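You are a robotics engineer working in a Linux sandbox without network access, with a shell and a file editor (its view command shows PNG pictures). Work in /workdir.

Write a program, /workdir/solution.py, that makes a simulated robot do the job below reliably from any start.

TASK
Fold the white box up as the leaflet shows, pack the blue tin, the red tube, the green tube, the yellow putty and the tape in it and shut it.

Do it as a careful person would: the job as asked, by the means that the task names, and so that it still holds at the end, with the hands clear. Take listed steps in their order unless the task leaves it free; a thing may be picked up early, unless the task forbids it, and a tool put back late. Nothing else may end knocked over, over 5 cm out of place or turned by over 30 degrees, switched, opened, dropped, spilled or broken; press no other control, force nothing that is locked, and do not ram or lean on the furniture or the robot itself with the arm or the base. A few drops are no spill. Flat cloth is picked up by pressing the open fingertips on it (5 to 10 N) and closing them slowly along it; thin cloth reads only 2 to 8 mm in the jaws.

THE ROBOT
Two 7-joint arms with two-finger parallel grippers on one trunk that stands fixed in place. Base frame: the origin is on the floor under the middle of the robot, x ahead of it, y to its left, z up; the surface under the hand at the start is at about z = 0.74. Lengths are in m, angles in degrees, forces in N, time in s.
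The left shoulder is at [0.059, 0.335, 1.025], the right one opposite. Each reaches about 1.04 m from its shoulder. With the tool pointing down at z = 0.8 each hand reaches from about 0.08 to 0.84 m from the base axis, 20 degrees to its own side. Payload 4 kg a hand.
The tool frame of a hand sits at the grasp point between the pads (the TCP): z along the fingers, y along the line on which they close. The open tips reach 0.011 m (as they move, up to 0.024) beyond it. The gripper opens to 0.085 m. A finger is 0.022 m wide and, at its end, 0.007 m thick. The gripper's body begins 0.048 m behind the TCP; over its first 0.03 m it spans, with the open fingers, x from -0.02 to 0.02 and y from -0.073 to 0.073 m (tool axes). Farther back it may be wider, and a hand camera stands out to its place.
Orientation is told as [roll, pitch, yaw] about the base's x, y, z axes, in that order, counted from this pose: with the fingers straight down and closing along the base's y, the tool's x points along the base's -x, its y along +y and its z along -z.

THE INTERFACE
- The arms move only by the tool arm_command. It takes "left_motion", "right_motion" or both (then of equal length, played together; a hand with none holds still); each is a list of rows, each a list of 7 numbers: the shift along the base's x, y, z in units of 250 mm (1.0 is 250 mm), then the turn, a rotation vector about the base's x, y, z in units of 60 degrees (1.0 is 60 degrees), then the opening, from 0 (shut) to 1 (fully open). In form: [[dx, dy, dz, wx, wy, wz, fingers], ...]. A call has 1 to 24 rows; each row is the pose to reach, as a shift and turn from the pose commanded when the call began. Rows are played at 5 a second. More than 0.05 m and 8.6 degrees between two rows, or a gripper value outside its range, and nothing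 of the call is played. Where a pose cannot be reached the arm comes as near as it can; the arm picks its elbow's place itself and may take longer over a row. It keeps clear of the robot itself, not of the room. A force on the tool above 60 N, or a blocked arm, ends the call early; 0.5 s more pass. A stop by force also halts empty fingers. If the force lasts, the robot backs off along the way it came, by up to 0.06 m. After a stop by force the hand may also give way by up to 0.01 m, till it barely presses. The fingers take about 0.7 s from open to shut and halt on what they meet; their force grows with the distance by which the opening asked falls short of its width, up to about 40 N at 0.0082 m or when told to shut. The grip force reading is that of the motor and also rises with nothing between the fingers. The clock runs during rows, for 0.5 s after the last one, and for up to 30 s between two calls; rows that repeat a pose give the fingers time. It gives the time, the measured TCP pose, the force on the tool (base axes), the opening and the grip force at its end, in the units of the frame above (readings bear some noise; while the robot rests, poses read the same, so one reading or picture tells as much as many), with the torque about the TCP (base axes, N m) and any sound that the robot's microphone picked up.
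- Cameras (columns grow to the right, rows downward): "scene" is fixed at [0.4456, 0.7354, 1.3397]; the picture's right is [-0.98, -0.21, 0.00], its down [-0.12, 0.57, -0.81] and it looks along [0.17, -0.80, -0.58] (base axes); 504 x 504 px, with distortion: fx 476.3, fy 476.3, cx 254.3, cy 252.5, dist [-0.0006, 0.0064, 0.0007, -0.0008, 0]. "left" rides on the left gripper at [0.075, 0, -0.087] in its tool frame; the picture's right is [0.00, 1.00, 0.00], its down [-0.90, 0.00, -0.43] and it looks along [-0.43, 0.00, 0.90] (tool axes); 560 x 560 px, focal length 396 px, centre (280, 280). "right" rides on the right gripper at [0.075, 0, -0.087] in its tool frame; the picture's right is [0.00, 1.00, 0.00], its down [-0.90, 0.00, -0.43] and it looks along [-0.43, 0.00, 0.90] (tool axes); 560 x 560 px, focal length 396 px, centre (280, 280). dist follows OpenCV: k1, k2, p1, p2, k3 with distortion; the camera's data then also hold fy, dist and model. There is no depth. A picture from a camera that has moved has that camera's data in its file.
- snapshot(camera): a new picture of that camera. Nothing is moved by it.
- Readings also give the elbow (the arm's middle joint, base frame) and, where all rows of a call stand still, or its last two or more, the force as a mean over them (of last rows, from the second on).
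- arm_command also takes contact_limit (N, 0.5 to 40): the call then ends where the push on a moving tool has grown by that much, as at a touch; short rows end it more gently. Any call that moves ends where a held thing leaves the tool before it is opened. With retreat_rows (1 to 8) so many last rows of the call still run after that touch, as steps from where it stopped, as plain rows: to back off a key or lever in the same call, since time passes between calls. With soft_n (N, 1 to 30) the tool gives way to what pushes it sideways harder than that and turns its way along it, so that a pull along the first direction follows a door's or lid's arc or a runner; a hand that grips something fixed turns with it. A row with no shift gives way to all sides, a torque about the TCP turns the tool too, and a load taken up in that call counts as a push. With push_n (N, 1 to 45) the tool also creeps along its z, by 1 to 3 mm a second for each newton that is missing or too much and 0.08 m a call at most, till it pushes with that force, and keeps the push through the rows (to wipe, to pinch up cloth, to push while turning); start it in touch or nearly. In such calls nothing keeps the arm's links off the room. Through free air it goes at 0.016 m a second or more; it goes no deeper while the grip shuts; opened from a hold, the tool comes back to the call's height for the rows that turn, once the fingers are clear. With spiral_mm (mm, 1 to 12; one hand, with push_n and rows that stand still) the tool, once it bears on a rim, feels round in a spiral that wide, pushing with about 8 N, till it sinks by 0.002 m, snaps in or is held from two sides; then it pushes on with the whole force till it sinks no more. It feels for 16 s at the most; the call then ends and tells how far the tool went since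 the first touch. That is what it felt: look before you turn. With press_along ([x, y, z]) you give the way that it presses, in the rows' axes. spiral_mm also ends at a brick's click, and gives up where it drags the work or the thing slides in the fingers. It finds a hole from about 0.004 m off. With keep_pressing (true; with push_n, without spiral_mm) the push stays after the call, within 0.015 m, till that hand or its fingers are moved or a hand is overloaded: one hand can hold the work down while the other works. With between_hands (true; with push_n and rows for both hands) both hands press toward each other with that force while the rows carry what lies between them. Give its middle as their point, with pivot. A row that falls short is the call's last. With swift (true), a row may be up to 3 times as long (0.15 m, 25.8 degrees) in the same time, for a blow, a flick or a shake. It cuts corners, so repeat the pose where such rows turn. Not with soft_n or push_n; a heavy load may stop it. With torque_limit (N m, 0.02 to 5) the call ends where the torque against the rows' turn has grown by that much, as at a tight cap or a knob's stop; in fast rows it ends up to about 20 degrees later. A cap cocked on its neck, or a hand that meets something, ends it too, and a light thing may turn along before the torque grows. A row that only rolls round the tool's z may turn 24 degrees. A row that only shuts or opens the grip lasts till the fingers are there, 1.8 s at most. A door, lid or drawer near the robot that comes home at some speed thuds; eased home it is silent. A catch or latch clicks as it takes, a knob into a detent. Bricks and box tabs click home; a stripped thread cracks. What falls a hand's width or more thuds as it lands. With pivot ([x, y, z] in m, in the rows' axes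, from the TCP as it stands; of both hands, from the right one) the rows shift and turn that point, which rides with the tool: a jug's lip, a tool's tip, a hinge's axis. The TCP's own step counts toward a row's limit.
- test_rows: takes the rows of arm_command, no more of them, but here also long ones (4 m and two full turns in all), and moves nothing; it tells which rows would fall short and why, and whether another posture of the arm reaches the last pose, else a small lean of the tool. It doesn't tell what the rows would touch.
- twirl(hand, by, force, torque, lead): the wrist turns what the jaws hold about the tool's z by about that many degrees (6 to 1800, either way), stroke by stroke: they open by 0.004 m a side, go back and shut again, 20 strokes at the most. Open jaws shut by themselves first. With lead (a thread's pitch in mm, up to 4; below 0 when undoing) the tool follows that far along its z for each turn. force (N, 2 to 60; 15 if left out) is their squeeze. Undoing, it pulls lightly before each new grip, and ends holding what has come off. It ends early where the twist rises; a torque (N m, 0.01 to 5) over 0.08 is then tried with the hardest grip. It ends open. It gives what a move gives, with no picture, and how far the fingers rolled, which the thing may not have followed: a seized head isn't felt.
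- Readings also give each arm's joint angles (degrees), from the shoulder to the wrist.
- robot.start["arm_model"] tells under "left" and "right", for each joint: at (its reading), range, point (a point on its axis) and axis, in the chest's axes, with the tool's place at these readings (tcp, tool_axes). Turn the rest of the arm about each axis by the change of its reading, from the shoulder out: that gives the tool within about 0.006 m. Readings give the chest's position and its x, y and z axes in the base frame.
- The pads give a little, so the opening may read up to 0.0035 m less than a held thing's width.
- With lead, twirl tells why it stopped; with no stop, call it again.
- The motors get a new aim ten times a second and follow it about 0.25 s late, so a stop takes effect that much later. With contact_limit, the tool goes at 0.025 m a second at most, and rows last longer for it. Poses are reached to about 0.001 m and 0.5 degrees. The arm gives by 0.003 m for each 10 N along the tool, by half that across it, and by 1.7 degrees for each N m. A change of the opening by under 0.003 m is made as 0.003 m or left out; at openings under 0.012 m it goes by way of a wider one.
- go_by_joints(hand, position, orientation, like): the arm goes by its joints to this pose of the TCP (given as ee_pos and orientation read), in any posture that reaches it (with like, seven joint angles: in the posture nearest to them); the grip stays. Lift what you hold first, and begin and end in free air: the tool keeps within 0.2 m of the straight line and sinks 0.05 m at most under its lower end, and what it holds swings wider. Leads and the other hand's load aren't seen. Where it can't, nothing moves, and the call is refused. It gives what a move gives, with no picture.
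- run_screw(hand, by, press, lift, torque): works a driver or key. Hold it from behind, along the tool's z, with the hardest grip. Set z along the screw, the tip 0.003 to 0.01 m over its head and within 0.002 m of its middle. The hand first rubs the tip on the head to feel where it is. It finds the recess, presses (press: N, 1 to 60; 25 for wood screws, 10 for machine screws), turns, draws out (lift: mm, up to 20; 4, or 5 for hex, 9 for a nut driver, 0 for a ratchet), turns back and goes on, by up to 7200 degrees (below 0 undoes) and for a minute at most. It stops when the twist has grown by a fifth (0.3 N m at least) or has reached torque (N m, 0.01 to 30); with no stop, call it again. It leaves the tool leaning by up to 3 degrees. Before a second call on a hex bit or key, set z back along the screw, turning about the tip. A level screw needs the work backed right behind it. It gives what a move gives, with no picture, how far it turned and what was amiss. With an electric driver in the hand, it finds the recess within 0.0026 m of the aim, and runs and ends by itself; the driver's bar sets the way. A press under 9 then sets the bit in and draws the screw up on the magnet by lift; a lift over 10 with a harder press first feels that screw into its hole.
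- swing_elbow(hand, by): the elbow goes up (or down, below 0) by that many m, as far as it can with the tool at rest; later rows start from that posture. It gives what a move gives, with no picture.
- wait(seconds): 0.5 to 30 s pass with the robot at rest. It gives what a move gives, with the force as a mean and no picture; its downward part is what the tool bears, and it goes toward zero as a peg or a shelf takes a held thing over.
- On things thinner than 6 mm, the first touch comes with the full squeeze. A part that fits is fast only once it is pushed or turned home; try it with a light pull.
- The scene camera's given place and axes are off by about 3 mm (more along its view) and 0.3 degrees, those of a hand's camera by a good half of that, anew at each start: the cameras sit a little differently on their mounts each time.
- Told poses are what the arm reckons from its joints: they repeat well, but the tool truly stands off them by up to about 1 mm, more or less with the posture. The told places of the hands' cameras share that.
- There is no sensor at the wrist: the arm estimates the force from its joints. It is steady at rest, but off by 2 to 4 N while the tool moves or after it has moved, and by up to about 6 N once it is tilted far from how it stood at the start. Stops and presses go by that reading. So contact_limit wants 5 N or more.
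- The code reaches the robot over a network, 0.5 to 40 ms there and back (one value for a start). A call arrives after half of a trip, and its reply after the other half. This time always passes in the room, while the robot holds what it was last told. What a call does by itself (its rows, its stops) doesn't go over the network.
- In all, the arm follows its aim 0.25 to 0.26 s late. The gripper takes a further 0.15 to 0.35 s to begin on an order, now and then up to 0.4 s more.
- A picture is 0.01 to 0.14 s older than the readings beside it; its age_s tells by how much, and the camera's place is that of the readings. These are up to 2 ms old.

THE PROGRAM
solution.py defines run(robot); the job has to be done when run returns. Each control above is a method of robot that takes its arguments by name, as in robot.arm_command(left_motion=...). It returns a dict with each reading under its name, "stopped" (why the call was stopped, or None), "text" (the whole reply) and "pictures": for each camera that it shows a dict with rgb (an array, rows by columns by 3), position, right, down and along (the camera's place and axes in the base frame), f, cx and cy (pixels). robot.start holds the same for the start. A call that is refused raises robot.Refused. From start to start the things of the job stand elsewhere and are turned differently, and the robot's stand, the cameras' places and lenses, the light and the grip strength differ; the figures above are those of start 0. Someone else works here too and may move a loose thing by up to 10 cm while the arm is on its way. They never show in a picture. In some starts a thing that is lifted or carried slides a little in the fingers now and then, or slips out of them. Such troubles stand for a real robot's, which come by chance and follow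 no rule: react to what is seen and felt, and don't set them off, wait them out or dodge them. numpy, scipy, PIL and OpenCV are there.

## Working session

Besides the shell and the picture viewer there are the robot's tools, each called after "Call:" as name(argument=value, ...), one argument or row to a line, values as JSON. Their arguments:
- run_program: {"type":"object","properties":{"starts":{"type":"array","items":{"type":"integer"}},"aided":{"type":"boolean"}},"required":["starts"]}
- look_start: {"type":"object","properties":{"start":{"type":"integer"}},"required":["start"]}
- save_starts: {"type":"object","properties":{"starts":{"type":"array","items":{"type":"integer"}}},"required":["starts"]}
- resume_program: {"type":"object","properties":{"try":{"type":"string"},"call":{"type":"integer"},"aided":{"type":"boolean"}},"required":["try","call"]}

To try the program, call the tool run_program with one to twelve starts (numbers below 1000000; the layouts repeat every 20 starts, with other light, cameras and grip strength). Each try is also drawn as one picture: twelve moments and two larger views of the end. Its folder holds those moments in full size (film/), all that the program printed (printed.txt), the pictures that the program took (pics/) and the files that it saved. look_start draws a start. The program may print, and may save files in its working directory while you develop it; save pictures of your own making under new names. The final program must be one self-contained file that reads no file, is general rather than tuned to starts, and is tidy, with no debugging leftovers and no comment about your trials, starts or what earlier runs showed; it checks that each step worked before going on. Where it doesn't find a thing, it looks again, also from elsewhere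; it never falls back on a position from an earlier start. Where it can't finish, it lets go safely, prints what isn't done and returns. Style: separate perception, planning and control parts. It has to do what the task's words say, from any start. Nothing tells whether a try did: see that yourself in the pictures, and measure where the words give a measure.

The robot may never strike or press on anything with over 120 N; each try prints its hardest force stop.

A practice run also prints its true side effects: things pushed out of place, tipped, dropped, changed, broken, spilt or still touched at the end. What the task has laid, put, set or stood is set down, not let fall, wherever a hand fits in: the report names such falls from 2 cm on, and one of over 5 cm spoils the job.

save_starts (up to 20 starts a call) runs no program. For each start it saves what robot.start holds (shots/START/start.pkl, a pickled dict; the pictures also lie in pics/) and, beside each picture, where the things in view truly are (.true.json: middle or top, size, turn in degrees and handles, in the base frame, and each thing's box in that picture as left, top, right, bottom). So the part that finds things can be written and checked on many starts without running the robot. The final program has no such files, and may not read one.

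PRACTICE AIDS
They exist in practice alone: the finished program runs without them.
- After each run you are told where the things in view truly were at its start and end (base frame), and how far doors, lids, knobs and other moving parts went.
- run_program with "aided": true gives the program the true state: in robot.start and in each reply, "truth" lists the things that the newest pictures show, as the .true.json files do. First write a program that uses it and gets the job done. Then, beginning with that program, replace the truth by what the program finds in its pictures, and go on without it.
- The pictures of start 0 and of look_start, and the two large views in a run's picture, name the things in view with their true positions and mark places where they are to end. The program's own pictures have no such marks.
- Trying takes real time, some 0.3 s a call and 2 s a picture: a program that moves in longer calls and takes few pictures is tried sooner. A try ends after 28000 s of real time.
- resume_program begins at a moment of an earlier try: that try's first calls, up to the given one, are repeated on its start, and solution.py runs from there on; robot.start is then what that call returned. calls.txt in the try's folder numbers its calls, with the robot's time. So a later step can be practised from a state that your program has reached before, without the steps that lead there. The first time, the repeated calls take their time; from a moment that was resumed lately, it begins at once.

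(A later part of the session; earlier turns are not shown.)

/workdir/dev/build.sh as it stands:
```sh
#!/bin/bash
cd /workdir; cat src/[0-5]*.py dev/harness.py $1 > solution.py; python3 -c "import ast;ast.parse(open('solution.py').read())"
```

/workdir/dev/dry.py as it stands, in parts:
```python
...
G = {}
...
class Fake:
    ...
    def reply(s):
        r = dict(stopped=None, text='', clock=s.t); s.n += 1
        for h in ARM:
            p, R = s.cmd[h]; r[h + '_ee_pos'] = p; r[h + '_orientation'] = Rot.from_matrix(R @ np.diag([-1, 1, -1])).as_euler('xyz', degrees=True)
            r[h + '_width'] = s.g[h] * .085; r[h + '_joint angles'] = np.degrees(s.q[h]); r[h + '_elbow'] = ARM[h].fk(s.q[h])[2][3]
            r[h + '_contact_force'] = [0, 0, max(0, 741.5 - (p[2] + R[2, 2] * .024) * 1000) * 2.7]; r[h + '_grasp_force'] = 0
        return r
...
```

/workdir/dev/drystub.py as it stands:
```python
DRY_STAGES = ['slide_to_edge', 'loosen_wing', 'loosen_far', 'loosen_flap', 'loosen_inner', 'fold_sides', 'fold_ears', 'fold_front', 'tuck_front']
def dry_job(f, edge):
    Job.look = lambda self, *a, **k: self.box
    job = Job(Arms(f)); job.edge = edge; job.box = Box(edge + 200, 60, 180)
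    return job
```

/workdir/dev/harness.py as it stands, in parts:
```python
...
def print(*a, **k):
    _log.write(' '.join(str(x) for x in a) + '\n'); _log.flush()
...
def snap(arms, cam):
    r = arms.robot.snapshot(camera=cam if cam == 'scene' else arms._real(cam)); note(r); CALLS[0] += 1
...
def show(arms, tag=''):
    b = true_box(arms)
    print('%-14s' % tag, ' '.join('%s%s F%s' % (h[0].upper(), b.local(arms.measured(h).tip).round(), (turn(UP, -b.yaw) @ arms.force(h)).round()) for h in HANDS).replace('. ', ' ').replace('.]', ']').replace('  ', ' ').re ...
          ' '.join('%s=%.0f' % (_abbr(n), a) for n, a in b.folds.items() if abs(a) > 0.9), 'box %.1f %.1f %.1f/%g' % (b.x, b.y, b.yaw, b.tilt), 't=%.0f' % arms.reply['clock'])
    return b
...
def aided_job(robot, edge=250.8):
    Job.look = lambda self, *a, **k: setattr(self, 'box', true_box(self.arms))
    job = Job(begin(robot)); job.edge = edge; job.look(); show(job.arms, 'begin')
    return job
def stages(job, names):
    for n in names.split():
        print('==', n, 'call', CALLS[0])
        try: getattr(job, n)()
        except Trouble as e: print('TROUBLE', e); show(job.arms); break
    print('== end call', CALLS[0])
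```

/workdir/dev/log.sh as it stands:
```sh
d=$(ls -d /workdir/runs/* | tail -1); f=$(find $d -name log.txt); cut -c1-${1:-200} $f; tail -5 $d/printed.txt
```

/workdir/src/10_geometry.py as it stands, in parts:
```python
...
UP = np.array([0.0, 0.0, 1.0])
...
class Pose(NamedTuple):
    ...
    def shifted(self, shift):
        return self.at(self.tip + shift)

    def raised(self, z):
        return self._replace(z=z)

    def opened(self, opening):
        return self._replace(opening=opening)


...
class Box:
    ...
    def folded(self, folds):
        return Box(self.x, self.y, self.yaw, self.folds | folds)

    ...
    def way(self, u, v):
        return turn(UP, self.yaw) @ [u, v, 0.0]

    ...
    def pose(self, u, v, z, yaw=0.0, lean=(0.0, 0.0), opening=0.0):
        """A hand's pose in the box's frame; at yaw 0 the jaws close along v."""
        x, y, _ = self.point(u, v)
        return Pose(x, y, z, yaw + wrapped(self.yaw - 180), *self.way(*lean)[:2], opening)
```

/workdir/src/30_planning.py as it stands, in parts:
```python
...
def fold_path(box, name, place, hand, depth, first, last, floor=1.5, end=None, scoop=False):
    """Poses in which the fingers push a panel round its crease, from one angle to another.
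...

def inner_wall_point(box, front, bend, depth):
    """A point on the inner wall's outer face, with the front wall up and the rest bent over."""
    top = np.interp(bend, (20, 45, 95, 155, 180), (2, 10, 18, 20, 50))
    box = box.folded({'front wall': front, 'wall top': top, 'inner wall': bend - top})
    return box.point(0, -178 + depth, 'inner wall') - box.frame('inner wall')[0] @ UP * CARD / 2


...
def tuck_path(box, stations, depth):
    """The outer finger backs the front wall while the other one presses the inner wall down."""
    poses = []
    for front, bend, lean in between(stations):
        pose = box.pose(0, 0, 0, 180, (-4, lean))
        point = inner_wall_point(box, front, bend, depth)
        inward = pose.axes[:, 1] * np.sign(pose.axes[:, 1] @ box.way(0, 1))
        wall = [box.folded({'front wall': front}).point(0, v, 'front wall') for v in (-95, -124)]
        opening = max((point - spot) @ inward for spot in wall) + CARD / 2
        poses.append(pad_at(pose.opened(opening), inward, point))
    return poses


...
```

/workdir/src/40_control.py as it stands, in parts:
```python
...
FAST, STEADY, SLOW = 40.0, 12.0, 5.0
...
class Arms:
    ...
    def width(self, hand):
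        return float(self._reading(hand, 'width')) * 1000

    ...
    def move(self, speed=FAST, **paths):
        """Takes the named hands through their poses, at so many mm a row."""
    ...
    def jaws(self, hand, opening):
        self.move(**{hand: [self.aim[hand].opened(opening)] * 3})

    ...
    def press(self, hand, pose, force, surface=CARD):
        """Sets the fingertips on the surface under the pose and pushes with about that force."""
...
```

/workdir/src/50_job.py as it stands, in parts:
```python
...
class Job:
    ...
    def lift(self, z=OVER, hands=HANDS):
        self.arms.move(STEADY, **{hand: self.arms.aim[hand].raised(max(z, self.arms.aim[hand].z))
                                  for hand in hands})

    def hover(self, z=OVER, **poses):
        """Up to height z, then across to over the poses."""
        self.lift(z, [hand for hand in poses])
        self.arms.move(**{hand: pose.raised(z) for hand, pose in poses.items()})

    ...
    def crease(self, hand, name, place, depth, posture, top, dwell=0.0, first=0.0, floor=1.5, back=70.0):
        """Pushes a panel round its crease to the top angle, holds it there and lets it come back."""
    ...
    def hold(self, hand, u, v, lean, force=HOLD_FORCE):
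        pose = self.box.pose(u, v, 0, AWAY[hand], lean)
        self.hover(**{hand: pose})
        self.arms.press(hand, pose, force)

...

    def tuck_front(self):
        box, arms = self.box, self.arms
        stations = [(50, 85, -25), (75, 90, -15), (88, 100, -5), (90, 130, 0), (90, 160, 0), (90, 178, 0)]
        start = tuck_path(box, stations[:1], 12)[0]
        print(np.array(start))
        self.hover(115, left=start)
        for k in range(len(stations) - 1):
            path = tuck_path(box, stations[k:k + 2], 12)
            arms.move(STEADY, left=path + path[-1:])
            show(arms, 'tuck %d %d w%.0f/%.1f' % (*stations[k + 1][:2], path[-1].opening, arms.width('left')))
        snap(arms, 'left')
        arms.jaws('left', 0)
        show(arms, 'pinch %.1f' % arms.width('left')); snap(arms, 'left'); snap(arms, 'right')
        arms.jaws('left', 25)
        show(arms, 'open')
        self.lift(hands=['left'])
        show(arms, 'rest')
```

View /workdir/tmp/m.png

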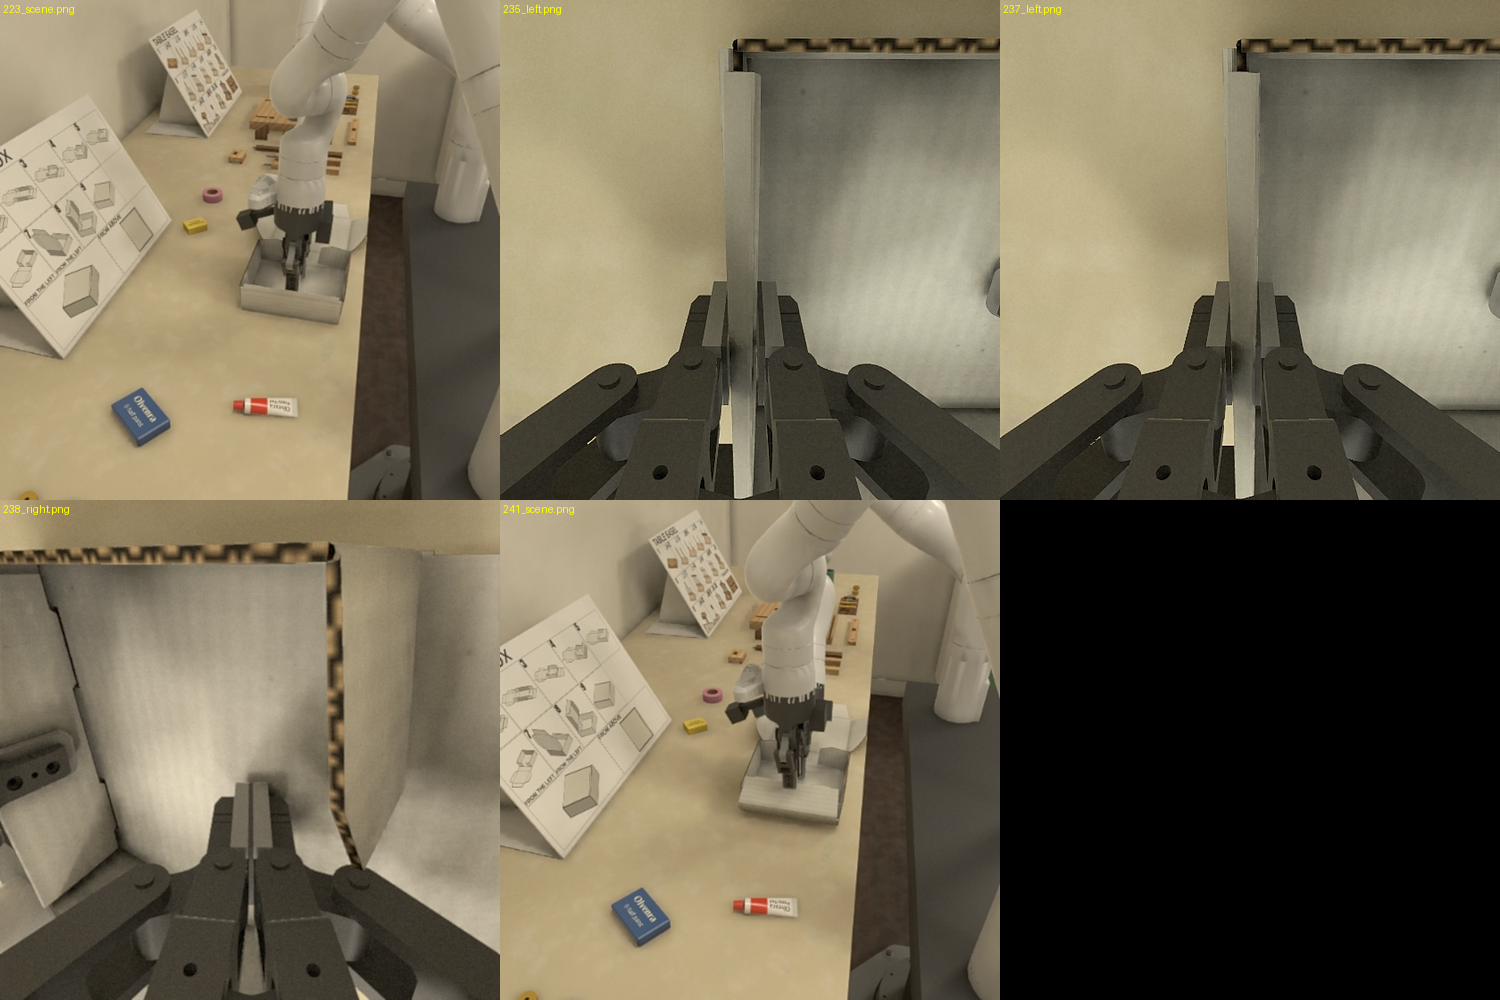

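```bash
cd /workdir && sed -n 193,202p runs/026_start9/calls.txt | cut -c1-100; cat > dev/e3.py <<'E'
def run(robot):
    job = aided_job(robot); arms = job.arms
    p = arms.aim['left']
    print(np.array(p), arms.reply['left_grasp_force'])
    arms.move(SLOW, left=[p.opened(0)] * 3)
    for dz in (4, 8, 12, 16):
        arms.heard = ''
        arms.move(2.0, left=[p.opened(0).shifted(-UP * dz)] * 2)
        show(arms, 'dz %d w%.1f' % (dz, arms.width('left')))
    snap(arms, 'right')
    arms.move(2.0, left=[p.opened(0).shifted(-UP * 4)] * 2)
    show(arms, 'back')
    arms.jaws('left', 25)
    show(arms, 'open')
    job.lift(hands=['left'])
    show(arms, 'rest')
E
dev/build.sh dev/e3.py
```

```text
193 422.9 s arm_command
194 425.2 s arm_command
195 426.8 s arm_command
196 426.8 s snapshot
197 430.1 s arm_command
198 430.1 s snapshot
199 430.2 s snapshot
200 431.7 s arm_command
201 433.2 s arm_command
202 433.2 s snapshot
```

Call:
resume_program(
  try="026_start9",
  call=196,
  aided=true,
)

```text
start 9: the program ran to its end; ended at 440 s after 9 calls; force stops 0; side effects: kit box is still touched; picture: runs/027_start9/film.png
truly, at the start (base frame, m): white box middle [0.435, 0.039, 0.741], turned -179.0 degrees; blue tin middle [0.528, 0.34, 0.749], turned 142.0 degrees; white box inside top [0.435, 0.037, 0.742], turned -179.0 degrees; red tube middle [0.368, 0.287, 0.748], turned 13.0 degrees; green tube middle [0.438, -0.324, 0.748], turned 13.0 degrees; yellow putty middle [0.602, -0.139, 0.748], turned 39.0 degrees; tape middle [0.603, -0.275, 0.749], turned 103.0 degrees; white box left lid wing middle [0.535, -0.158, 0.741], turned to 0.0 degrees (shut 90.0, open 0.0); white box lid middle [0.439, -0.157, 0.741], turned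 to 0.0 degrees (shut 90.0, open 0.0); white box lid flap middle [0.441, -0.248, 0.741], turned to 0.0 degrees (shut 90.0, open 0.0); white box left back ear middle [0.542, -0.059, 0.741], turned to 0.0 degrees (shut 90.0, open 0.0); white box inner wall middle [0.432, 0.192, 0.741], turned to -0.0 degrees (shut 90.0, open 0.0); white box back wall middle [0.437, -0.061, 0.741], turned to -0.0 degrees (shut 90.0, open 0.0); white box left front ear middle [0.539, 0.142, 0.741], turned to -0.0 degrees (shut 90.0, open 0.0); white box wall top middle [0.433, 0.166, 0.741], turned to -0.0 degrees (shut 90.0, open 0.0); white box front wall middle [0.433, 0.139, 0.741], turned to -0.0 degrees (shut 90.0, open 0.0)
truly, at the end (base frame, m): white box middle [0.365, 0.017, 0.741], turned 179.0 degrees; blue tin middle [0.528, 0.34, 0.749], turned 142.0 degrees; white box inside top [0.365, 0.016, 0.742], turned 179.0 degrees; red tube middle [0.368, 0.287, 0.748], turned 13.0 degrees; yellow putty middle [0.602, -0.139, 0.748], turned 39.0 degrees; tape middle [0.603, -0.275, 0.749], turned 103.0 degrees; white box inner wall middle [0.366, 0.102, 0.795], turned to 72.0 degrees (shut 90.0, open 0.0); white box back wall middle [0.363, -0.082, 0.741], turned to 0.0 degrees (shut 90.0, open 0.0); white box left back ear middle [0.42, -0.06, 0.767], turned to 82.4 degrees (shut 90.0, open 0.0); white box wall top middle [0.366, 0.124, 0.782], turned to 32.7 degrees (shut 90.0, open 0.0); white box right back ear middle [0.307, -0.057, 0.767], turned to 84.0 degrees (shut 90.0, open 0.0); white box front wall middle [0.366, 0.108, 0.76], turned to 51.4 degrees (shut 90.0, open 0.0); white box left front ear middle [0.42, 0.092, 0.767], turned to 84.6 degrees (shut 90.0, open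 0.0); white box right front ear middle [0.312, 0.094, 0.768], turned to 84.2 degrees (shut 90.0, open 0.0); white box left side middle [0.448, 0.016, 0.766], turned to 86.2 degrees (shut 90.0, open 0.0); white box right side middle [0.282, 0.019, 0.766], turned to 85.6 degrees (shut 90.0, open 0.0)
truly, parts that move: white box left lid wing turns from 90 (shut) to 0 (open) degrees: 0 at the start, 0 to 0 on the way, 0 at the end; white box lid turns from 90 (shut) to 0 (open) degrees: 0 at the start, 0 to 0 on the way, 0 at the end; white box lid flap turns from 90 (shut) to 0 (open) degrees: 0 at the start, 0 to 0 on the way, 0 at the end; white box left back ear turns from 90 (shut) to 0 (open) degrees: 0 at the start, 0 to 82.5 on the way, 82.4 at the end; white box inner wall turns from 90 (shut) to 0 (open) degrees: -0 at the start, -0 to 122.8 on the way, 72 at the end; white box back wall turns from 90 (shut) to 0 (open) degrees: -0 at the start, -0 to 0.3 on the way, 0 at the end; white box left front ear turns from 90 (shut) to 0 (open) degrees: -0 at the start, -0 to 98.8 on the way, 84.6 at the end; white box wall top turns from 90 (shut) to 0 (open) degrees: -0 at the start, -1.1 to 58.6 on the way, 32.7 at the end
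```

```bash
cd /workdir && dev/log.sh 260
```

```text
begin          L[ -0 -72 19] F[-0 0 7] R[ 1 30 3] F[ 1 -1 6] FRONT=90 TOP=54 INNER=123 NFE=90 NBE=84 FS=88 FFE=90 FBE=82 box 365.1 16.9 179.1/0 t=427
[366.4  88.8  18.6 178.9   3.8  -0.4   8.9] 4.8
dz 4 w7.6      L[ 0 -72 17] F[ 0 -1 13] R[ 1 30 3] F[ 1 -1 6] FRONT=90 TOP=57 INNER=122 NFE=90 NBE=84 FS=88 FFE=90 FBE=82 box 365.1 16.9 179.1/0 t=431
dz 8 w7.6      L[ -0 -72 17] F[ 2 -2 22] R[ 1 30 3] F[ 1 -1 5] FRONT=90 TOP=58 INNER=122 NFE=90 NBE=84 FS=88 FFE=90 FBE=82 box 365.1 16.9 179.1/0 t=432
dz 12 w7.6     L[ -0 -72 17] F[ 3 -4 32] R[ 1 30 3] F[ 1 -1 5] FRONT=90 TOP=58 INNER=122 NFE=90 NBE=84 FS=88 FFE=90 FBE=82 box 365.1 16.8 179.1/0 t=434
dz 16 w7.6     L[ -0 -73 17] F[ 4 -5 38] R[ 1 30 4] F[ 1 -1 5] FRONT=90 TOP=58 INNER=121 NFE=90 NBE=84 FS=88 FFE=90 FBE=82 box 365.2 16.7 179.2/0 t=435
back           L[ -0 -73 17] F[-0 -1 10] R[ 1 30 3] F[ 1 -1 5] FRONT=90 TOP=59 INNER=121 NFE=90 NBE=84 FS=88 FFE=90 FBE=82 box 365.2 16.6 179.2/0 t=437
open           L[ 0 -72 17] F[ 1 3 -0] R[ 1 30 3] F[ 1 -1 6] FRONT=89 TOP=50 INNER=114 NFE=90 NBE=84 FS=88 FFE=90 FBE=82 box 365.1 16.7 179.2/0 t=439
rest           L[ 1 -72 73] F[ 0 -1 -0] R[ 1 31 3] F[ 1 -2 5] FRONT=51 TOP=33 INNER=72 NFE=84 NBE=84 FS=86 FFE=85 FBE=82 box 365.2 17.3 179.4/0 t=440
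```

```bash
cd /workdir && cat > tmp/s1.py <<'E'
import sys; sys.path.insert(0,'/workdir/dev')
from dry import *
Box,hand_gap=G['Box'],G['hand_gap']
b=Box(360,15,180)
import itertools
res=[]
for uL,lL in ((0,-4),(0,-15),(-20,-10),(-20,-20),(-35,-10),(-35,-20)):
    L=b.pose(uL,-72,18,180,(lL,0),9)
    for yaw in (-180,-135,-90,-45,0):
        best=[]
        for uR,lu,lv in itertools.product((35,45,55),(0,10,15,20),(0,15,25,30)):
            if np.hypot(lu,lv)>33: continue
            R=b.pose(uR,-71,50,yaw,(lu,lv))
            best.append((round(hand_gap(L,R)),uR,lu,lv))
        print((uL,lL),yaw,sorted(best)[-2:], max(x for x in best if x[1]==35))
E
python3 tmp/s1.py
```

```text
(0, -4) -180 [(2, 55, 10, 0), (2, 55, 15, 25)] (1, 35, 20, 0)
(0, -4) -135 [(2, 45, 10, 25), (2, 55, 10, 25)] (1, 35, 20, 25)
(0, -4) -90 [(2, 55, 20, 0), (2, 55, 20, 25)] (1, 35, 20, 25)
(0, -4) -45 [(2, 55, 10, 30), (2, 55, 20, 25)] (1, 35, 20, 25)
(0, -4) 0 [(2, 45, 20, 25), (2, 55, 10, 30)] (1, 35, 20, 25)
(0, -15) -180 [(2, 55, 15, 15), (2, 55, 15, 25)] (2, 35, 15, 15)
(0, -15) -135 [(3, 55, 20, 0), (3, 55, 20, 25)] (2, 35, 15, 15)
(0, -15) -90 [(3, 55, 20, 25), (4, 55, 20, 0)] (2, 35, 20, 25)
(0, -15) -45 [(4, 55, 20, 0), (4, 55, 20, 25)] (2, 35, 20, 25)
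(0, -15) 0 [(7, 55, 20, 0), (7, 55, 20, 25)] (2, 35, 20, 25)
(-20, -10) -180 [(2, 55, 20, 15), (2, 55, 20, 25)] (1, 35, 20, 25)
(-20, -10) -135 [(3, 55, 15, 0), (5, 55, 20, 0)] (2, 35, 15, 25)
(-20, -10) -90 [(10, 55, 20, 0), (11, 55, 20, 25)] (3, 35, 20, 0)
(-20, -10) -45 [(11, 55, 20, 15), (11, 55, 20, 25)] (4, 35, 20, 25)
(-20, -10) 0 [(13, 55, 20, 15), (13, 55, 20, 25)] (2, 35, 20, 15)
(-20, -20) -180 [(5, 55, 20, 25), (6, 55, 20, 0)] (3, 35, 20, 0)
(-20, -20) -135 [(20, 55, 20, 25), (23, 55, 20, 0)] (8, 35, 20, 0)
(-20, -20) -90 [(30, 55, 20, 0), (30, 55, 20, 25)] (12, 35, 20, 25)
(-20, -20) -45 [(32, 55, 20, 15), (33, 55, 20, 25)] (13, 35, 20, 25)
(-20, -20) 0 [(37, 55, 20, 0), (37, 55, 20, 25)] (19, 35, 20, 25)
(-35, -10) -180 [(3, 45, 20, 0), (3, 55, 20, 25)] (2, 35, 15, 25)
(-35, -10) -135 [(8, 55, 20, 25), (16, 55, 20, 0)] (2, 35, 20, 25)
(-35, -10) -90 [(25, 55, 20, 0), (25, 55, 20, 25)] (6, 35, 20, 25)
(-35, -10) -45 [(26, 55, 20, 15), (26, 55, 20, 25)] (6, 35, 20, 25)
(-35, -10) 0 [(28, 55, 20, 0), (28, 55, 20, 25)] (8, 35, 20, 25)
(-35, -20) -180 [(19, 55, 20, 0), (19, 55, 20, 25)] (4, 35, 20, 25)
(-35, -20) -135 [(34, 55, 20, 0), (34, 55, 20, 25)] (19, 35, 20, 0)
(-35, -20) -90 [(45, 55, 20, 0), (45, 55, 20, 25)] (26, 35, 20, 25)
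(-35, -20) -45 [(47, 55, 20, 15), (47, 55, 20, 25)] (28, 35, 20, 25)
(-35, -20) 0 [(50, 55, 20, 25), (51, 55, 20, 0)] (33, 35, 20, 0)
```

```bash
cd /workdir && python3 - <<'E'
s=open('src/30_planning.py').read()
s=s.replace("def inner_wall_point(box, front, bend, depth):","def inner_wall_point(box, front, bend, depth, u=0.0):")
s=s.replace("return box.point(0, -178 + depth, 'inner wall')","return box.point(u, -178 + depth, 'inner wall')")
s=s.replace("""        pose = box.pose(0, 0, 0, 180, (-4, lean))
        point = inner_wall_point(box, front, bend, depth)""","""        pose = box.pose(0, 0, 0, 180, (-22, lean))
        point = inner_wall_point(box, front, bend, depth, -42)""")
s=s.replace("point(0, v, 'front wall') for v","point(-42, v, 'front wall') for v")
open('src/30_planning.py','w').write(s)
s=open('src/50_job.py').read()
i=s.index("    def tuck_front")
s=s[:i]+'''    def tuck_front(self):
        box, arms = self.box, self.arms
        stations = [(50, 85, -25), (75, 90, -15), (88, 100, -5), (90, 130, 0), (90, 160, 0), (90, 178, 0)]
        start = tuck_path(box, stations[:1], 15)[0]
        self.hover(115, left=start)
        for k in range(len(stations) - 1):
            path = tuck_path(box, stations[k:k + 2], 15)
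            arms.move(STEADY, left=path + path[-1:])
            show(arms, 'tuck %d %d w%.0f/%.1f' % (*stations[k + 1][:2], path[-1].opening, arms.width('left')))
        snap(arms, 'left')
        top = box.pose(52, -71, 0, -180, (20, 8))
        self.hover(75, right=box.pose(52, 0, 0, -180, (15, 20)))
        self.hover(75, right=top)
        show(arms, 'over')
        for force in (10, 20, 30, 40):
            arms.move(3.0, right=[top.raised(57 - force / 2.7 - 3)] * 2)
            show(arms, 'press %d w%.1f' % (force, arms.width('left')))
        snap(arms, 'left')
        self.lift(hands=['right'])
        show(arms, 'off')
        arms.jaws('left', 25)
        show(arms, 'open')
        self.lift(hands=['left'])
        show(arms, 'rest')
'''
open('src/50_job.py','w').write(s)
E
cat > dev/e2.py <<'E'
def run(robot):
    job = aided_job(robot)
    job.arms.press('right', job.box.pose(0, 30, 0, -180, (-5, 33)), 20)
    stages(job, 'look tuck_front')
    snap(job.arms, 'scene')
E
dev/build.sh dev/e2.py; python3 dev/dry.py 238,425 | tail -1; sed -n 186,190p runs/026_start9/calls.txt
```

```text
tuck_front       err 0/0 mast 64/233 arms 140/86 hands 17/17 j4 138/114 j6 65/92 j7 63/66 xmax 236/236 low 31/31 sing 1/9
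186 410.4 s wait
187 413.4 s arm_command
188 414.7 s arm_command
189 415.4 s arm_command
190 416.6 s arm_command
```

Call:
resume_program(
  try="026_start9",
  call=188,
  aided=true,
)

```text
start 9: the program ran to its end; ended at 445 s after 23 calls; force stops 0; side effects: kit box front is still touched; kit box inner is still touched; picture: runs/028_start9/film.png
truly, at the start (base frame, m): white box middle [0.435, 0.039, 0.741], turned -179.0 degrees; blue tin middle [0.528, 0.34, 0.749], turned 142.0 degrees; white box inside top [0.435, 0.037, 0.742], turned -179.0 degrees; red tube middle [0.368, 0.287, 0.748], turned 13.0 degrees; green tube middle [0.438, -0.324, 0.748], turned 13.0 degrees; yellow putty middle [0.602, -0.139, 0.748], turned 39.0 degrees; tape middle [0.603, -0.275, 0.749], turned 103.0 degrees; white box left lid wing middle [0.535, -0.158, 0.741], turned to 0.0 degrees (shut 90.0, open 0.0); white box lid middle [0.439, -0.157, 0.741], turned to 0.0 degrees (shut 90.0, open 0.0); white box lid flap middle [0.441, -0.248, 0.741], turned to 0.0 degrees (shut 90.0, open 0.0); white box left back ear middle [0.542, -0.059, 0.741], turned to 0.0 degrees (shut 90.0, open 0.0); white box inner wall middle [0.432, 0.192, 0.741], turned to -0.0 degrees (shut 90.0, open 0.0); white box back wall middle [0.437, -0.061, 0.741], turned to -0.0 degrees (shut 90.0, open 0.0); white box left front ear middle [0.539, 0.142, 0.741], turned to -0.0 degrees (shut 90.0, open 0.0); white box wall top middle [0.433, 0.166, 0.741], turned to -0.0 degrees (shut 90.0, open 0.0); white box front wall middle [0.433, 0.139, 0.741], turned to -0.0 degrees (shut 90.0, open 0.0)
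truly, at the end (base frame, m): white box middle [0.37, 0.029, 0.773], turned 178.0 degrees; blue tin middle [0.528, 0.34, 0.749], turned 142.0 degrees; white box inside top [0.37, 0.027, 0.774], turned 178.0 degrees; red tube middle [0.368, 0.287, 0.748], turned 13.0 degrees; green tube middle [0.438, -0.324, 0.748], turned 13.0 degrees; yellow putty middle [0.602, -0.139, 0.748], turned 39.0 degrees; white box left front ear middle [0.417, 0.098, 0.815], turned to 89.4 degrees (shut 90.0, open 0.0); white box wall top middle [0.36, 0.1, 0.829], turned to 44.8 degrees (shut 90.0, open 0.0); white box inner wall middle [0.364, 0.087, 0.81], turned to 104.5 degrees (shut 90.0, open 0.0); white box front wall middle [0.366, 0.103, 0.803], turned to 88.0 degrees (shut 90.0, open 0.0); white box left side middle [0.445, 0.024, 0.815], turned to 88.0 degrees (shut 90.0, open 0.0); white box right side middle [0.285, 0.03, 0.779], turned to 88.0 degrees (shut 90.0, open 0.0); white box right back ear middle [0.309, -0.047, 0.779], turned to 83.9 degrees (shut 90.0, open 0.0); white box left back ear middle [0.418, -0.051, 0.804], turned to 82.3 degrees (shut 90.0, open 0.0); white box back wall middle [0.369, -0.071, 0.766], turned to 1.2 degrees (shut 90.0, open 0.0); white box lid middle [0.367, -0.166, 0.761], turned to 1.2 degrees (shut 90.0, open 0.0)
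truly, parts that move: white box left lid wing turns from 90 (shut) to 0 (open) degrees: 0 at the start, 0 to 0 on the way, 0 at the end; white box lid turns from 90 (shut) to 0 (open) degrees: 0 at the start, 0 to 1.2 on the way, 1.2 at the end; white box lid flap turns from 90 (shut) to 0 (open) degrees: 0 at the start, 0 to 0 on the way, 0 at the end; white box left back ear turns from 90 (shut) to 0 (open) degrees: 0 at the start, 0 to 82.5 on the way, 82.3 at the end; white box inner wall turns from 90 (shut) to 0 (open) degrees: -0 at the start, -0 to 122.8 on the way, 104.5 at the end; white box back wall turns from 90 (shut) to 0 (open) degrees: -0 at the start, -0 to 1.2 on the way, 1.2 at the end; white box left front ear turns from 90 (shut) to 0 (open) degrees: -0 at the start, -0 to 98.8 on the way, 89.4 at the end; white box wall top turns from 90 (shut) to 0 (open) degrees: -0 at the start, -1.1 to 59.5 on the way, 44.8 at the end
```

```bash
cd /workdir && dev/log.sh 260
```

```text
begin          L[ 0 -78 114] F[-0 -1 -1] R[ 0 31 4] F[ 1 -2 5] FRONT=50 TOP=25 INNER=67 NS=86 NFE=84 NBE=84 FS=86 FBE=82 box 364.5 17.6 179.0/0 t=415
== look call 2
== tuck_front call 2
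tuck 75 90 w35/35.1 L[-41 -73 57] F[-1 -2 2] R[ 0 31 3] F[ 5 3 19] FRONT=73 TOP=27 INNER=73 NS=84 NFE=84 NBE=84 FS=85 FFE=87 FBE=82 box 364.7 17.8 179.0/0 t=421
tuck 88 100 w37/35.1 L[-41 -61 48] F[-0 -3 1] R[ 0 31 3] F[ 5 2 19] FRONT=88 TOP=29 INNER=80 NS=84 NFE=84 NBE=84 FS=85 FFE=89 FBE=82 box 364.7 17.7 179.0/0 t=422
tuck 90 130 w28/29.2 L[-42 -62 35] F[-1 -2 4] R[ 0 31 3] F[ 4 2 18] FRONT=90 TOP=32 INNER=102 NS=85 NFE=84 NBE=84 FS=85 FFE=91 FBE=82 box 364.7 17.7 179.0/0 t=424
tuck 90 160 w15/16.7 L[-42 -69 29] F[ 1 -2 14] R[ 0 31 3] F[ 4 2 18] FRONT=90 TOP=45 INNER=114 NS=87 NFE=84 NBE=84 FS=87 FFE=90 FBE=82 box 364.7 17.8 179.0/0 t=426
tuck 90 178 w7/7.6 L[-42 -73 23] F[ 2 -1 9] R[ 0 31 3] F[ 4 2 18] FRONT=90 TOP=57 INNER=123 NS=88 NFE=84 NBE=84 FS=88 FFE=90 FBE=82 box 364.6 17.7 179.0/0 t=428
over           L[-42 -72 23] F[2 0 9] R[ 53 -71 73] F[ 1 0 -1] FRONT=90 TOP=57 INNER=122 NS=88 NFE=90 NBE=84 FS=88 FFE=90 FBE=82 box 365.0 17.7 179.2/0 t=434
press 10 w7.6  L[-42 -73 23] F[ 2 -1 8] R[ 53 -71 56] F[ 2 4 14] FRONT=90 TOP=58 INNER=122 NS=88 NFE=90 NBE=84 FS=88 FFE=90 FBE=82 box 365.0 17.7 179.2/0 t=437
press 20 w7.6  L[-42 -73 23] F[ 1 -1 8] R[ 53 -71 56] F[ 3 6 21] FRONT=90 TOP=58 INNER=121 NS=88 NFE=90 NBE=84 FS=88 FFE=90 FBE=82 box 365.0 18.0 179.0/1 t=438
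press 30 w7.6  L[-42 -73 23] F[ 1 -2 8] R[ 53 -72 56] F[ 4 7 29] FRONT=90 TOP=59 INNER=121 NS=88 NFE=90 NBE=84 FS=88 FFE=90 FBE=82 box 365.0 18.0 179.0/1 t=439
press 40 w8.1  L[-42 -73 23] F[ 0 -2 9] R[ 53 -73 56] F[ 3 9 37] FRONT=90 TOP=60 INNER=120 NS=88 NFE=90 NBE=84 FS=88 FFE=90 FBE=82 box 365.0 18.0 179.0/2 t=440
off            L[-43 -72 23] F[ 0 0 10] R[ 53 -70 73] F[ 1 -0 -2] FRONT=90 TOP=59 INNER=120 NS=88 NFE=90 NBE=84 FS=88 FFE=90 FBE=82 box 364.7 17.7 178.9/0 t=441
open           L[-43 -65 24] F[0 1 1] R[ 53 -64 73] F[ 1 -0 -2] FRONT=88 TOP=46 INNER=106 NS=88 NFE=90 NBE=84 FS=88 FFE=90 FBE=82 box 365.6 24.0 179.6/0 t=443
rest           L[-36 -63 74] F[ 0 -1 -1] R[ 59 -57 73] F[ 1 -0 -2] FRONT=88 TOP=45 INNER=104 NS=88 NFE=89 NBE=84 FS=88 FFE=89 FBE=82 box 370.0 29.0 178.0/14 t=445
== end call 22
```

```bash
cd /workdir && sed -n 196,206p runs/028_start9/calls.txt; cat > dev/e3.py <<'E'
def run(robot):
    job = aided_job(robot); arms = job.arms; box = job.box
    arms.move(SLOW, left=[arms.aim['left'].opened(12.5).shifted(box.way(0, 2) + UP * 2)] * 4)
    show(arms, 'loose %.1f' % arms.width('left'))
    top = box.pose(52, -71, 0, -180, (20, 8))
    for force in (10, 20, 30, 40):
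        arms.move(3.0, right=[top.raised(57 - force / 2.7 - 3)] * 2)
        show(arms, 'press %d w%.1f' % (force, arms.width('left')))
    snap(arms, 'left')
    arms.move(SLOW, left=[arms.aim['left'].opened(0).shifted(box.way(0, -2))] * 4)
    show(arms, 'pinch %.1f' % arms.width('left'))
    snap(arms, 'left')
    arms.jaws('left', 14)
    show(arms, 'loose')
    job.lift(hands=['right'])
    show(arms, 'off')
    arms.jaws('left', 40)
    show(arms, 'open')
    snap(arms, 'left')
E
dev/build.sh dev/e3.py
```

```text
196 426.4 s arm_command
197 428.4 s arm_command
198 428.4 s snapshot
199 430.4 s arm_command
200 432.2 s arm_command
201 432.9 s arm_command
202 434.2 s arm_command
203 436.7 s arm_command
204 437.9 s arm_command
205 439.0 s arm_command
206 440.1 s arm_command
```

Call:
resume_program(
  try="028_start9",
  call=202,
  aided=true,
)

```text
start 9: the program ran to its end; ended at 447 s after 12 calls; force stops 0; side effects: none; picture: runs/029_start9/film.png
truly, at the start (base frame, m): white box middle [0.435, 0.039, 0.741], turned -179.0 degrees; blue tin middle [0.528, 0.34, 0.749], turned 142.0 degrees; white box inside top [0.435, 0.037, 0.742], turned -179.0 degrees; red tube middle [0.368, 0.287, 0.748], turned 13.0 degrees; green tube middle [0.438, -0.324, 0.748], turned 13.0 degrees; yellow putty middle [0.602, -0.139, 0.748], turned 39.0 degrees; tape middle [0.603, -0.275, 0.749], turned 103.0 degrees; white box left lid wing middle [0.535, -0.158, 0.741], turned to 0.0 degrees (shut 90.0, open 0.0); white box lid middle [0.439, -0.157, 0.741], turned to 0.0 degrees (shut 90.0, open 0.0); white box lid flap middle [0.441, -0.248, 0.741], turned to 0.0 degrees (shut 90.0, open 0.0); white box left back ear middle [0.542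, -0.059, 0.741], turned to 0.0 degrees (shut 90.0, open 0.0); white box inner wall middle [0.432, 0.192, 0.741], turned to -0.0 degrees (shut 90.0, open 0.0); white box back wall middle [0.437, -0.061, 0.741], turned to -0.0 degrees (shut 90.0, open 0.0); white box left front ear middle [0.539, 0.142, 0.741], turned to -0.0 degrees (shut 90.0, open 0.0); white box wall top middle [0.433, 0.166, 0.741], turned to -0.0 degrees (shut 90.0, open 0.0); white box front wall middle [0.433, 0.139, 0.741], turned to -0.0 degrees (shut 90.0, open 0.0)
truly, at the end (base frame, m): white box middle [0.364, 0.018, 0.741], turned 178.0 degrees; blue tin middle [0.528, 0.34, 0.749], turned 142.0 degrees; white box inside top [0.364, 0.017, 0.743], turned 178.0 degrees; red tube middle [0.368, 0.287, 0.748], turned 13.0 degrees; green tube middle [0.438, -0.324, 0.748], turned 13.0 degrees; white box left front ear middle [0.419, 0.089, 0.766], turned to 89.6 degrees (shut 90.0, open 0.0); white box wall top middle [0.366, 0.091, 0.79], turned to 88.0 degrees (shut 90.0, open 0.0); white box inner wall middle [0.366, 0.088, 0.766], turned to 91.2 degrees (shut 90.0, open 0.0); white box front wall middle [0.366, 0.094, 0.766], turned to 89.4 degrees (shut 90.0, open 0.0); white box left side middle [0.445, 0.015, 0.766], turned to 89.2 degrees (shut 90.0, open 0.0); white box right side middle [0.282, 0.021, 0.766], turned to 89.2 degrees (shut 90.0, open 0.0); white box left back ear middle [0.416, -0.06, 0.766], turned to 82.3 degrees (shut 90.0, open 0.0); white box right back ear middle [0.306, -0.056, 0.766], turned to 84.0 degrees (shut 90.0, open 0.0); white box back wall middle [0.36, -0.082, 0.741], turned to -0.0 degrees (shut 90.0, open 0.0); white box lid middle [0.357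, -0.177, 0.741], turned to 0.0 degrees (shut 90.0, open 0.0); white box left lid wing middle [0.452, -0.184, 0.748], turned to 22.4 degrees (shut 90.0, open 0.0)
truly, parts that move: white box left lid wing turns from 90 (shut) to 0 (open) degrees: 0 at the start, 0 to 22.4 on the way, 22.4 at the end; white box lid turns from 90 (shut) to 0 (open) degrees: 0 at the start, 0 to 0 on the way, 0 at the end; white box lid flap turns from 90 (shut) to 0 (open) degrees: 0 at the start, 0 to 0 on the way, 0 at the end; white box left back ear turns from 90 (shut) to 0 (open) degrees: 0 at the start, 0 to 82.5 on the way, 82.3 at the end; white box inner wall turns from 90 (shut) to 0 (open) degrees: -0 at the start, -0 to 122.8 on the way, 91.2 at the end; white box back wall turns from 90 (shut) to 0 (open) degrees: -0 at the start, -2.7 to 0.2 on the way, -0 at the end; white box left front ear turns from 90 (shut) to 0 (open) degrees: -0 at the start, -0 to 90.6 on the way, 89.6 at the end; white box wall top turns from 90 (shut) to 0 (open) degrees: -0 at the start, -0 to 89.5 on the way, 88 at the end
```

```bash
cd /workdir && dev/log.sh 260
```

```text
begin          L[-42 -72 24] F[2 0 9] R[ 53 -71 73] F[ 1 0 -1] FRONT=90 TOP=57 INNER=122 NS=88 NFE=90 NBE=84 FS=88 FFE=90 FBE=82 box 365.0 17.7 179.2/0 t=434
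loose 13.2     L[-42 -70 22] F[-2 0 1] R[ 53 -70 73] F[ 1 1 -1] FRONT=90 TOP=51 INNER=119 NS=88 NFE=90 NBE=84 FS=88 FFE=90 FBE=82 box 364.8 18.6 179.4/0 t=436
press 10 w13.2 L[-42 -70 22] F[-2 -1 0] R[ 52 -70 57] F[ 2 2 13] FRONT=90 TOP=55 INNER=115 NS=88 NFE=90 NBE=84 FS=88 FFE=90 FBE=82 box 365.0 19.0 179.0/1 t=438
press 20 w13.2 L[-43 -71 22] F[-3 -2 -1] R[ 51 -71 55] F[ 3 4 18] FRONT=89 TOP=72 INNER=100 BACK=-1 NS=88 NFE=90 NBE=84 FS=88 FFE=90 FBE=82 box 364.0 18.0 179.0/1 t=439
press 30 w13.5 L[-43 -71 21] F[-3 -2 -0] R[ 51 -72 55] F[ 4 6 24] FRONT=89 TOP=76 INNER=96 BACK=-1 NS=88 NFE=90 NBE=84 FS=88 FFE=90 FBE=82 box 364.0 18.0 179.0/2 t=440
press 40 w14.0 L[-43 -72 22] F[-3 -3 1] R[ 51 -73 55] F[ 5 7 32] FRONT=89 TOP=76 INNER=96 BACK=-1 NS=88 NFE=90 NBE=84 FS=88 FFE=90 FBE=82 box 364.0 18.0 179.0/2 t=441
pinch 8.4      L[-43 -73 21] F[-4 -1 1] R[ 51 -71 54] F[ 5 8 32] FRONT=90 TOP=78 INNER=102 BACK=-1 NS=89 NFE=90 NBE=84 FS=89 FFE=90 FBE=82 box 364.0 18.0 179.0/1 t=443
   !! heard: click, click
loose          L[-41 -74 21] F[-1 -2 -0] R[ 52 -73 52] F[ 4 3 24] FRONT=90 TOP=90 INNER=91 BACK=-3 NS=89 NFE=90 NBE=84 FS=89 FFE=90 FBE=82 box 364.0 18.0 178.0/6 t=444
off            L[-41 -73 21] F[-0 -0 0] R[ 51 -69 75] F[ 2 0 -4] FRONT=89 TOP=88 INNER=91 NS=89 NFE=90 NBE=84 FS=89 FFE=90 FBE=82 box 363.8 18.0 178.1/0 t=446
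open           L[-42 -73 21] F[-0 -0 0] R[ 51 -69 75] F[ 2 0 -4] FRONT=89 TOP=88 INNER=91 NS=89 NFE=90 NBE=84 FS=89 FFE=90 FBE=82 box 363.8 18.0 178.1/0 t=447
```

```bash
cd /workdir
python3 - <<'E'
s=open('src/50_job.py').read()
i=s.index("        snap(arms, 'left')\n        top = box.pose(52")
s=s[:i]+'''
    def seat_tabs(self):
        box, arms = self.box, self.arms
        pinch = arms.aim['left'].opened(0)
        loose = pinch.opened(12.5).shifted(box.way(0, 1.5) + UP * 2)
        top = box.pose(52, -71, 0, -180, (20, 0))
        self.hover(right=box.pose(52, 0, 0, -180, (15, 20)))
        self.hover(right=top)
        arms.move(SLOW, left=[loose] * 4)
        arms.heard = ''
        arms.move(3.0, right=[top.raised(46)] * 2)
        show(arms, 'press')
        arms.move(SLOW, left=[pinch] * 4)
        arms.move(SLOW, left=[loose] * 4)
        show(arms, 'clicks %d' % arms.heard.count('click'))
        self.lift(hands=['right'])
        self.box = box.folded({'front wall': 90, 'wall top': 90, 'inner wall': 90})

    def shift_tray(self):
        arms = self.arms
        goal = Box(self.edge + 120, 100, 180, self.box.folds)
        self.hover(right=self.box.pose(20, 200, 0, -180))
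        grip = self.box.pose(-42, -72.8, 24, 180, (-22, 0), 14)
        arms.move(SLOW, left=[grip] + [grip.opened(0)] * 3)
        arms.move(STEADY, left=goal.pose(-42, -72.8, 24, 180, (-22, 0), 0))
        arms.jaws('left', 25)
        self.lift()
        self.box = goal
        show(arms, 'shifted')

    def fold_wings(self):
        self.hover(left=self.box.pose(10, 135, 0, 180, (0, -22)), right=self.box.pose(-100, 225, 0, -180, (0, 18)))
        self.hold('left', 10, 140, (0, -22))
        self.crease('right', 'far wing', (-77.1, 225), 9, (-180, (-4, 18)), 150, 15)
        self.hover(left=self.box.pose(90, 160, 0, 180, (5, -18)), right=self.box.pose(-30, 250, 0, -180, (-18, 20)))
        self.hold('right', -30, 250, (-18, 20))
        self.crease('left', 'near wing', (77.1, 187), 9, (180, (8, -18)), 150, 15)

    def fold_flap(self):
        box, arms = self.box, self.arms
        scoop = box.pose(0, 0, 0, -180, (0, 33), 44)
        path = fold_path(box, 'flap', (0, 266.6), scoop, 10, 5, 105, scoop=True)
        start = path[0].shifted(box.way(0, 12))
        self.hover(left=box.pose(0, 160, 0, 180, (0, -20)), right=start)
        self.hold('left', 0, 165, (0, -20))
        arms.move(STEADY, right=[start, start] + path + path[-1:])
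        show(arms, 'flap')
        arms.move(STEADY, right=path[:len(path) // 3:-1])
        self.lift()
        show(arms, 'rest')
'''
open('src/50_job.py','w').write(s)
E
sed -i "s/'tuck_front'\]/'tuck_front', 'seat_tabs', 'shift_tray', 'fold_wings', 'fold_flap']/" dev/drystub.py; python3 dev/dry.py 238,425 | tail -5
```

```text
tuck_front       err 0/0 mast 293/293 arms 186/186 hands 42/42 j4 129/96 j6 60/88 j7 40/29 xmax 236/236 low 31/31 sing 3/29
seat_tabs        err 0/0 mast 40/219 arms 110/75 hands 25/25 j4 138/114 j6 58/87 j7 66/69 xmax 236/236 low 43/43 sing 1/9
shift_tray       err 0/0 mast 48/220 arms 110/75 hands 24/24 j4 133/102 j6 65/94 j7 66/67 xmax 263/263 low 74/74 sing 26/35
fold_wings       err 0/0 mast 186/285 arms 182/182 hands 54/54 j4 133/109 j6 65/94 j7 63/52 xmax 329/329 low 39/39 sing 0/10
fold_flap        err 0/0 mast 204/290 arms 187/187 hands 33/33 j4 134/101 j6 57/76 j7 76/50 xmax 252/252 low 48/48 sing 10/24
```

```bash
cd /workdir && cat > dev/e2.py <<'E'
def run(robot):
    job = aided_job(robot)
    stages(job, 'seat_tabs look shift_tray look fold_wings look fold_flap')
    snap(job.arms, 'scene')
E
dev/build.sh dev/e2.py
```

```text
(no output)
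```

Call:
resume_program(
  try="028_start9",
  call=198,
  aided=true,
)

```text
start 9: the program ran to its end; ended at 542 s after 51 calls; force stops 0; side effects: none; picture: runs/030_start9/film.png
truly, at the start (base frame, m): white box middle [0.435, 0.039, 0.741], turned -179.0 degrees; blue tin middle [0.528, 0.34, 0.749], turned 142.0 degrees; white box inside top [0.435, 0.037, 0.742], turned -179.0 degrees; red tube middle [0.368, 0.287, 0.748], turned 13.0 degrees; green tube middle [0.438, -0.324, 0.748], turned 13.0 degrees; yellow putty middle [0.602, -0.139, 0.748], turned 39.0 degrees; tape middle [0.603, -0.275, 0.749], turned 103.0 degrees; white box left lid wing middle [0.535, -0.158, 0.741], turned to 0.0 degrees (shut 90.0, open 0.0); white box lid middle [0.439, -0.157, 0.741], turned to 0.0 degrees (shut 90.0, open 0.0); white box lid flap middle [0.441, -0.248, 0.741], turned to 0.0 degrees (shut 90.0, open 0.0); white box left back ear middle [0.542, -0.059, 0.741], turned to 0.0 degrees (shut 90.0, open 0.0); white box inner wall middle [0.432, 0.192, 0.741], turned to -0.0 degrees (shut 90.0, open 0.0); white box back wall middle [0.437, -0.061, 0.741], turned to -0.0 degrees (shut 90.0, open 0.0); white box left front ear middle [0.539, 0.142, 0.741], turned to -0.0 degrees (shut 90.0, open 0.0); white box wall top middle [0.433, 0.166, 0.741], turned to -0.0 degrees (shut 90.0, open 0.0); white box front wall middle [0.433, 0.139, 0.741], turned to -0.0 degrees (shut 90.0, open 0.0)
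truly, at the end (base frame, m): white box middle [0.371, 0.101, 0.741], turned -180.0 degrees; blue tin middle [0.528, 0.34, 0.749], turned 142.0 degrees; white box inside top [0.371, 0.1, 0.743], turned -180.0 degrees; red tube middle [0.368, 0.287, 0.748], turned 13.0 degrees; green tube middle [0.438, -0.324, 0.748], turned 13.0 degrees; yellow putty middle [0.602, -0.139, 0.748], turned 39.0 degrees; tape middle [0.603, -0.275, 0.749], turned 103.0 degrees; white box lid flap middle [0.373, -0.177, 0.757], turned to 52.7 degrees (shut 90.0, open 0.0); white box lid middle [0.372, -0.094, 0.741], turned to 0.1 degrees (shut 90.0, open 0.0); white box back wall middle [0.372, 0.002, 0.741], turned to -0.2 degrees (shut 90.0, open 0.0); white box left lid wing middle [0.447, -0.097, 0.76], turned to 96.9 degrees (shut 90.0, open 0.0); white box right lid wing middle [0.296, -0.098, 0.76], turned to 92.3 degrees (shut 90.0, open 0.0); white box left back ear middle [0.427, 0.025, 0.766], turned to 82.2 degrees (shut 90.0, open 0.0); white box right back ear middle [0.316, 0.026, 0.766], turned to 83.9 degrees (shut 90.0, open 0.0); white box left side middle [0.453, 0.102, 0.766], turned to 89.2 degrees (shut 90.0, open 0.0); white box right side middle [0.29, 0.101, 0.766], turned to 89.2 degrees (shut 90.0, open 0.0)
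truly, parts that move: white box left lid wing turns from 90 (shut) to 0 (open) degrees: 0 at the start, 0 to 161.5 on the way, 96.9 at the end; white box lid turns from 90 (shut) to 0 (open) degrees: 0 at the start, -0.1 to 0.2 on the way, 0.1 at the end; white box lid flap turns from 90 (shut) to 0 (open) degrees: 0 at the start, 0 to 105.1 on the way, 52.7 at the end; white box left back ear turns from 90 (shut) to 0 (open) degrees: 0 at the start, 0 to 82.5 on the way, 82.2 at the end; white box inner wall turns from 90 (shut) to 0 (open) degrees: -0 at the start, -0 to 122.8 on the way, 90.8 at the end; white box back wall turns from 90 (shut) to 0 (open) degrees: -0 at the start, -3.1 to 0.2 on the way, -0.2 at the end; white box left front ear turns from 90 (shut) to 0 (open) degrees: -0 at the start, -0 to 90.6 on the way, 89.6 at the end; white box wall top turns from 90 (shut) to 0 (open) degrees: -0 at the start, -0 to 91.6 on the way, 88.3 at the end
```

```bash
cd /workdir && dev/log.sh 260
```

```text
begin          L[-42 -73 24] F[ 2 -1 9] R[ 0 31 3] F[ 4 2 18] FRONT=90 TOP=57 INNER=123 NS=88 NFE=90 NBE=84 FS=88 FFE=90 FBE=82 box 364.7 17.7 179.0/0 t=428
== seat_tabs call 0
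press          L[-43 -72 21] F[-2 -4 1] R[ 51 -72 55] F[ 5 7 34] FRONT=89 TOP=75 INNER=98 BACK=-2 NS=88 NFE=90 NBE=84 FS=88 FFE=90 FBE=82 box 364.0 19.0 179.0/3 t=438
   !! heard: click, click
clicks 2       L[-43 -76 21] F[ 0 -3 -1] R[ 51 -75 52] F[ 1 3 25] FRONT=90 TOP=92 INNER=89 BACK=-3 NS=89 NFE=90 NBE=84 FS=89 FFE=90 FBE=82 box 360.0 16.0 176.0/9 t=441
== look call 9
== shift_tray call 9
shifted        L[-43 -72 71] F[ 1 -0 -1] R[ 43 281 68] F[ 0 -2 -2] FRONT=89 TOP=88 INNER=91 FLAP=16 NS=89 NFE=90 NBE=84 NW=34 FS=89 FFE=90 FBE=82 box 370.2 100.4 180.3/0 t=452
== look call 15
== fold_wings call 15
far wing       L[ 12 140 3] F[ 4 -4 28] R[-61 225 11] F[-3 -2 2] FRONT=89 TOP=88 INNER=91 FLAP=16 NS=89 NFE=90 NBE=84 NW=34 FS=89 FFE=90 FBE=82 FW=161 box 370.6 100.5 180.3/0 t=468
  rest         L[ 12 140 3] F[ 4 -4 28] R[-101 224 68] F[ 1 0 -2] FRONT=89 TOP=88 INNER=91 FLAP=16 NS=89 NFE=90 NBE=84 NW=34 FS=89 FFE=90 FBE=82 FW=97 box 370.9 100.2 180.3/0 t=488
near wing      L[ 63 187 14] F[3 0 3] R[-29 250 5] F[ 6 3 36] FRONT=89 TOP=88 INNER=91 FLAP=16 NS=89 NFE=90 NBE=84 NW=154 FS=89 FFE=90 FBE=82 FW=97 box 371.0 100.7 180.3/0 t=505
  rest         L[103 187 72] F[-0 1 -1] R[-29 250 5] F[ 6 3 36] FRONT=89 TOP=88 INNER=91 FLAP=16 NS=89 NFE=90 NBE=84 NW=92 FS=89 FFE=90 FBE=82 FW=97 box 371.1 100.8 180.4/0 t=525
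== look call 39
== fold_flap call 39
flap           L[ 0 165 3] F[ 3 -4 26] R[ 0 241 33] F[2 6 0] FRONT=89 TOP=88 INNER=91 FLAP=105 NS=89 NFE=90 NBE=84 NW=92 FS=89 FFE=90 FBE=82 FW=97 box 371.2 100.6 180.4/0 t=538
rest           L[ 0 165 71] F[ 1 0 -1] R[ -0 270 67] F[ 2 0 -2] FRONT=89 TOP=88 INNER=91 FLAP=53 NS=89 NFE=90 NBE=84 NW=92 FS=89 FFE=90 FBE=82 FW=97 box 371.1 101.2 180.4/0 t=542
== end call 48
```

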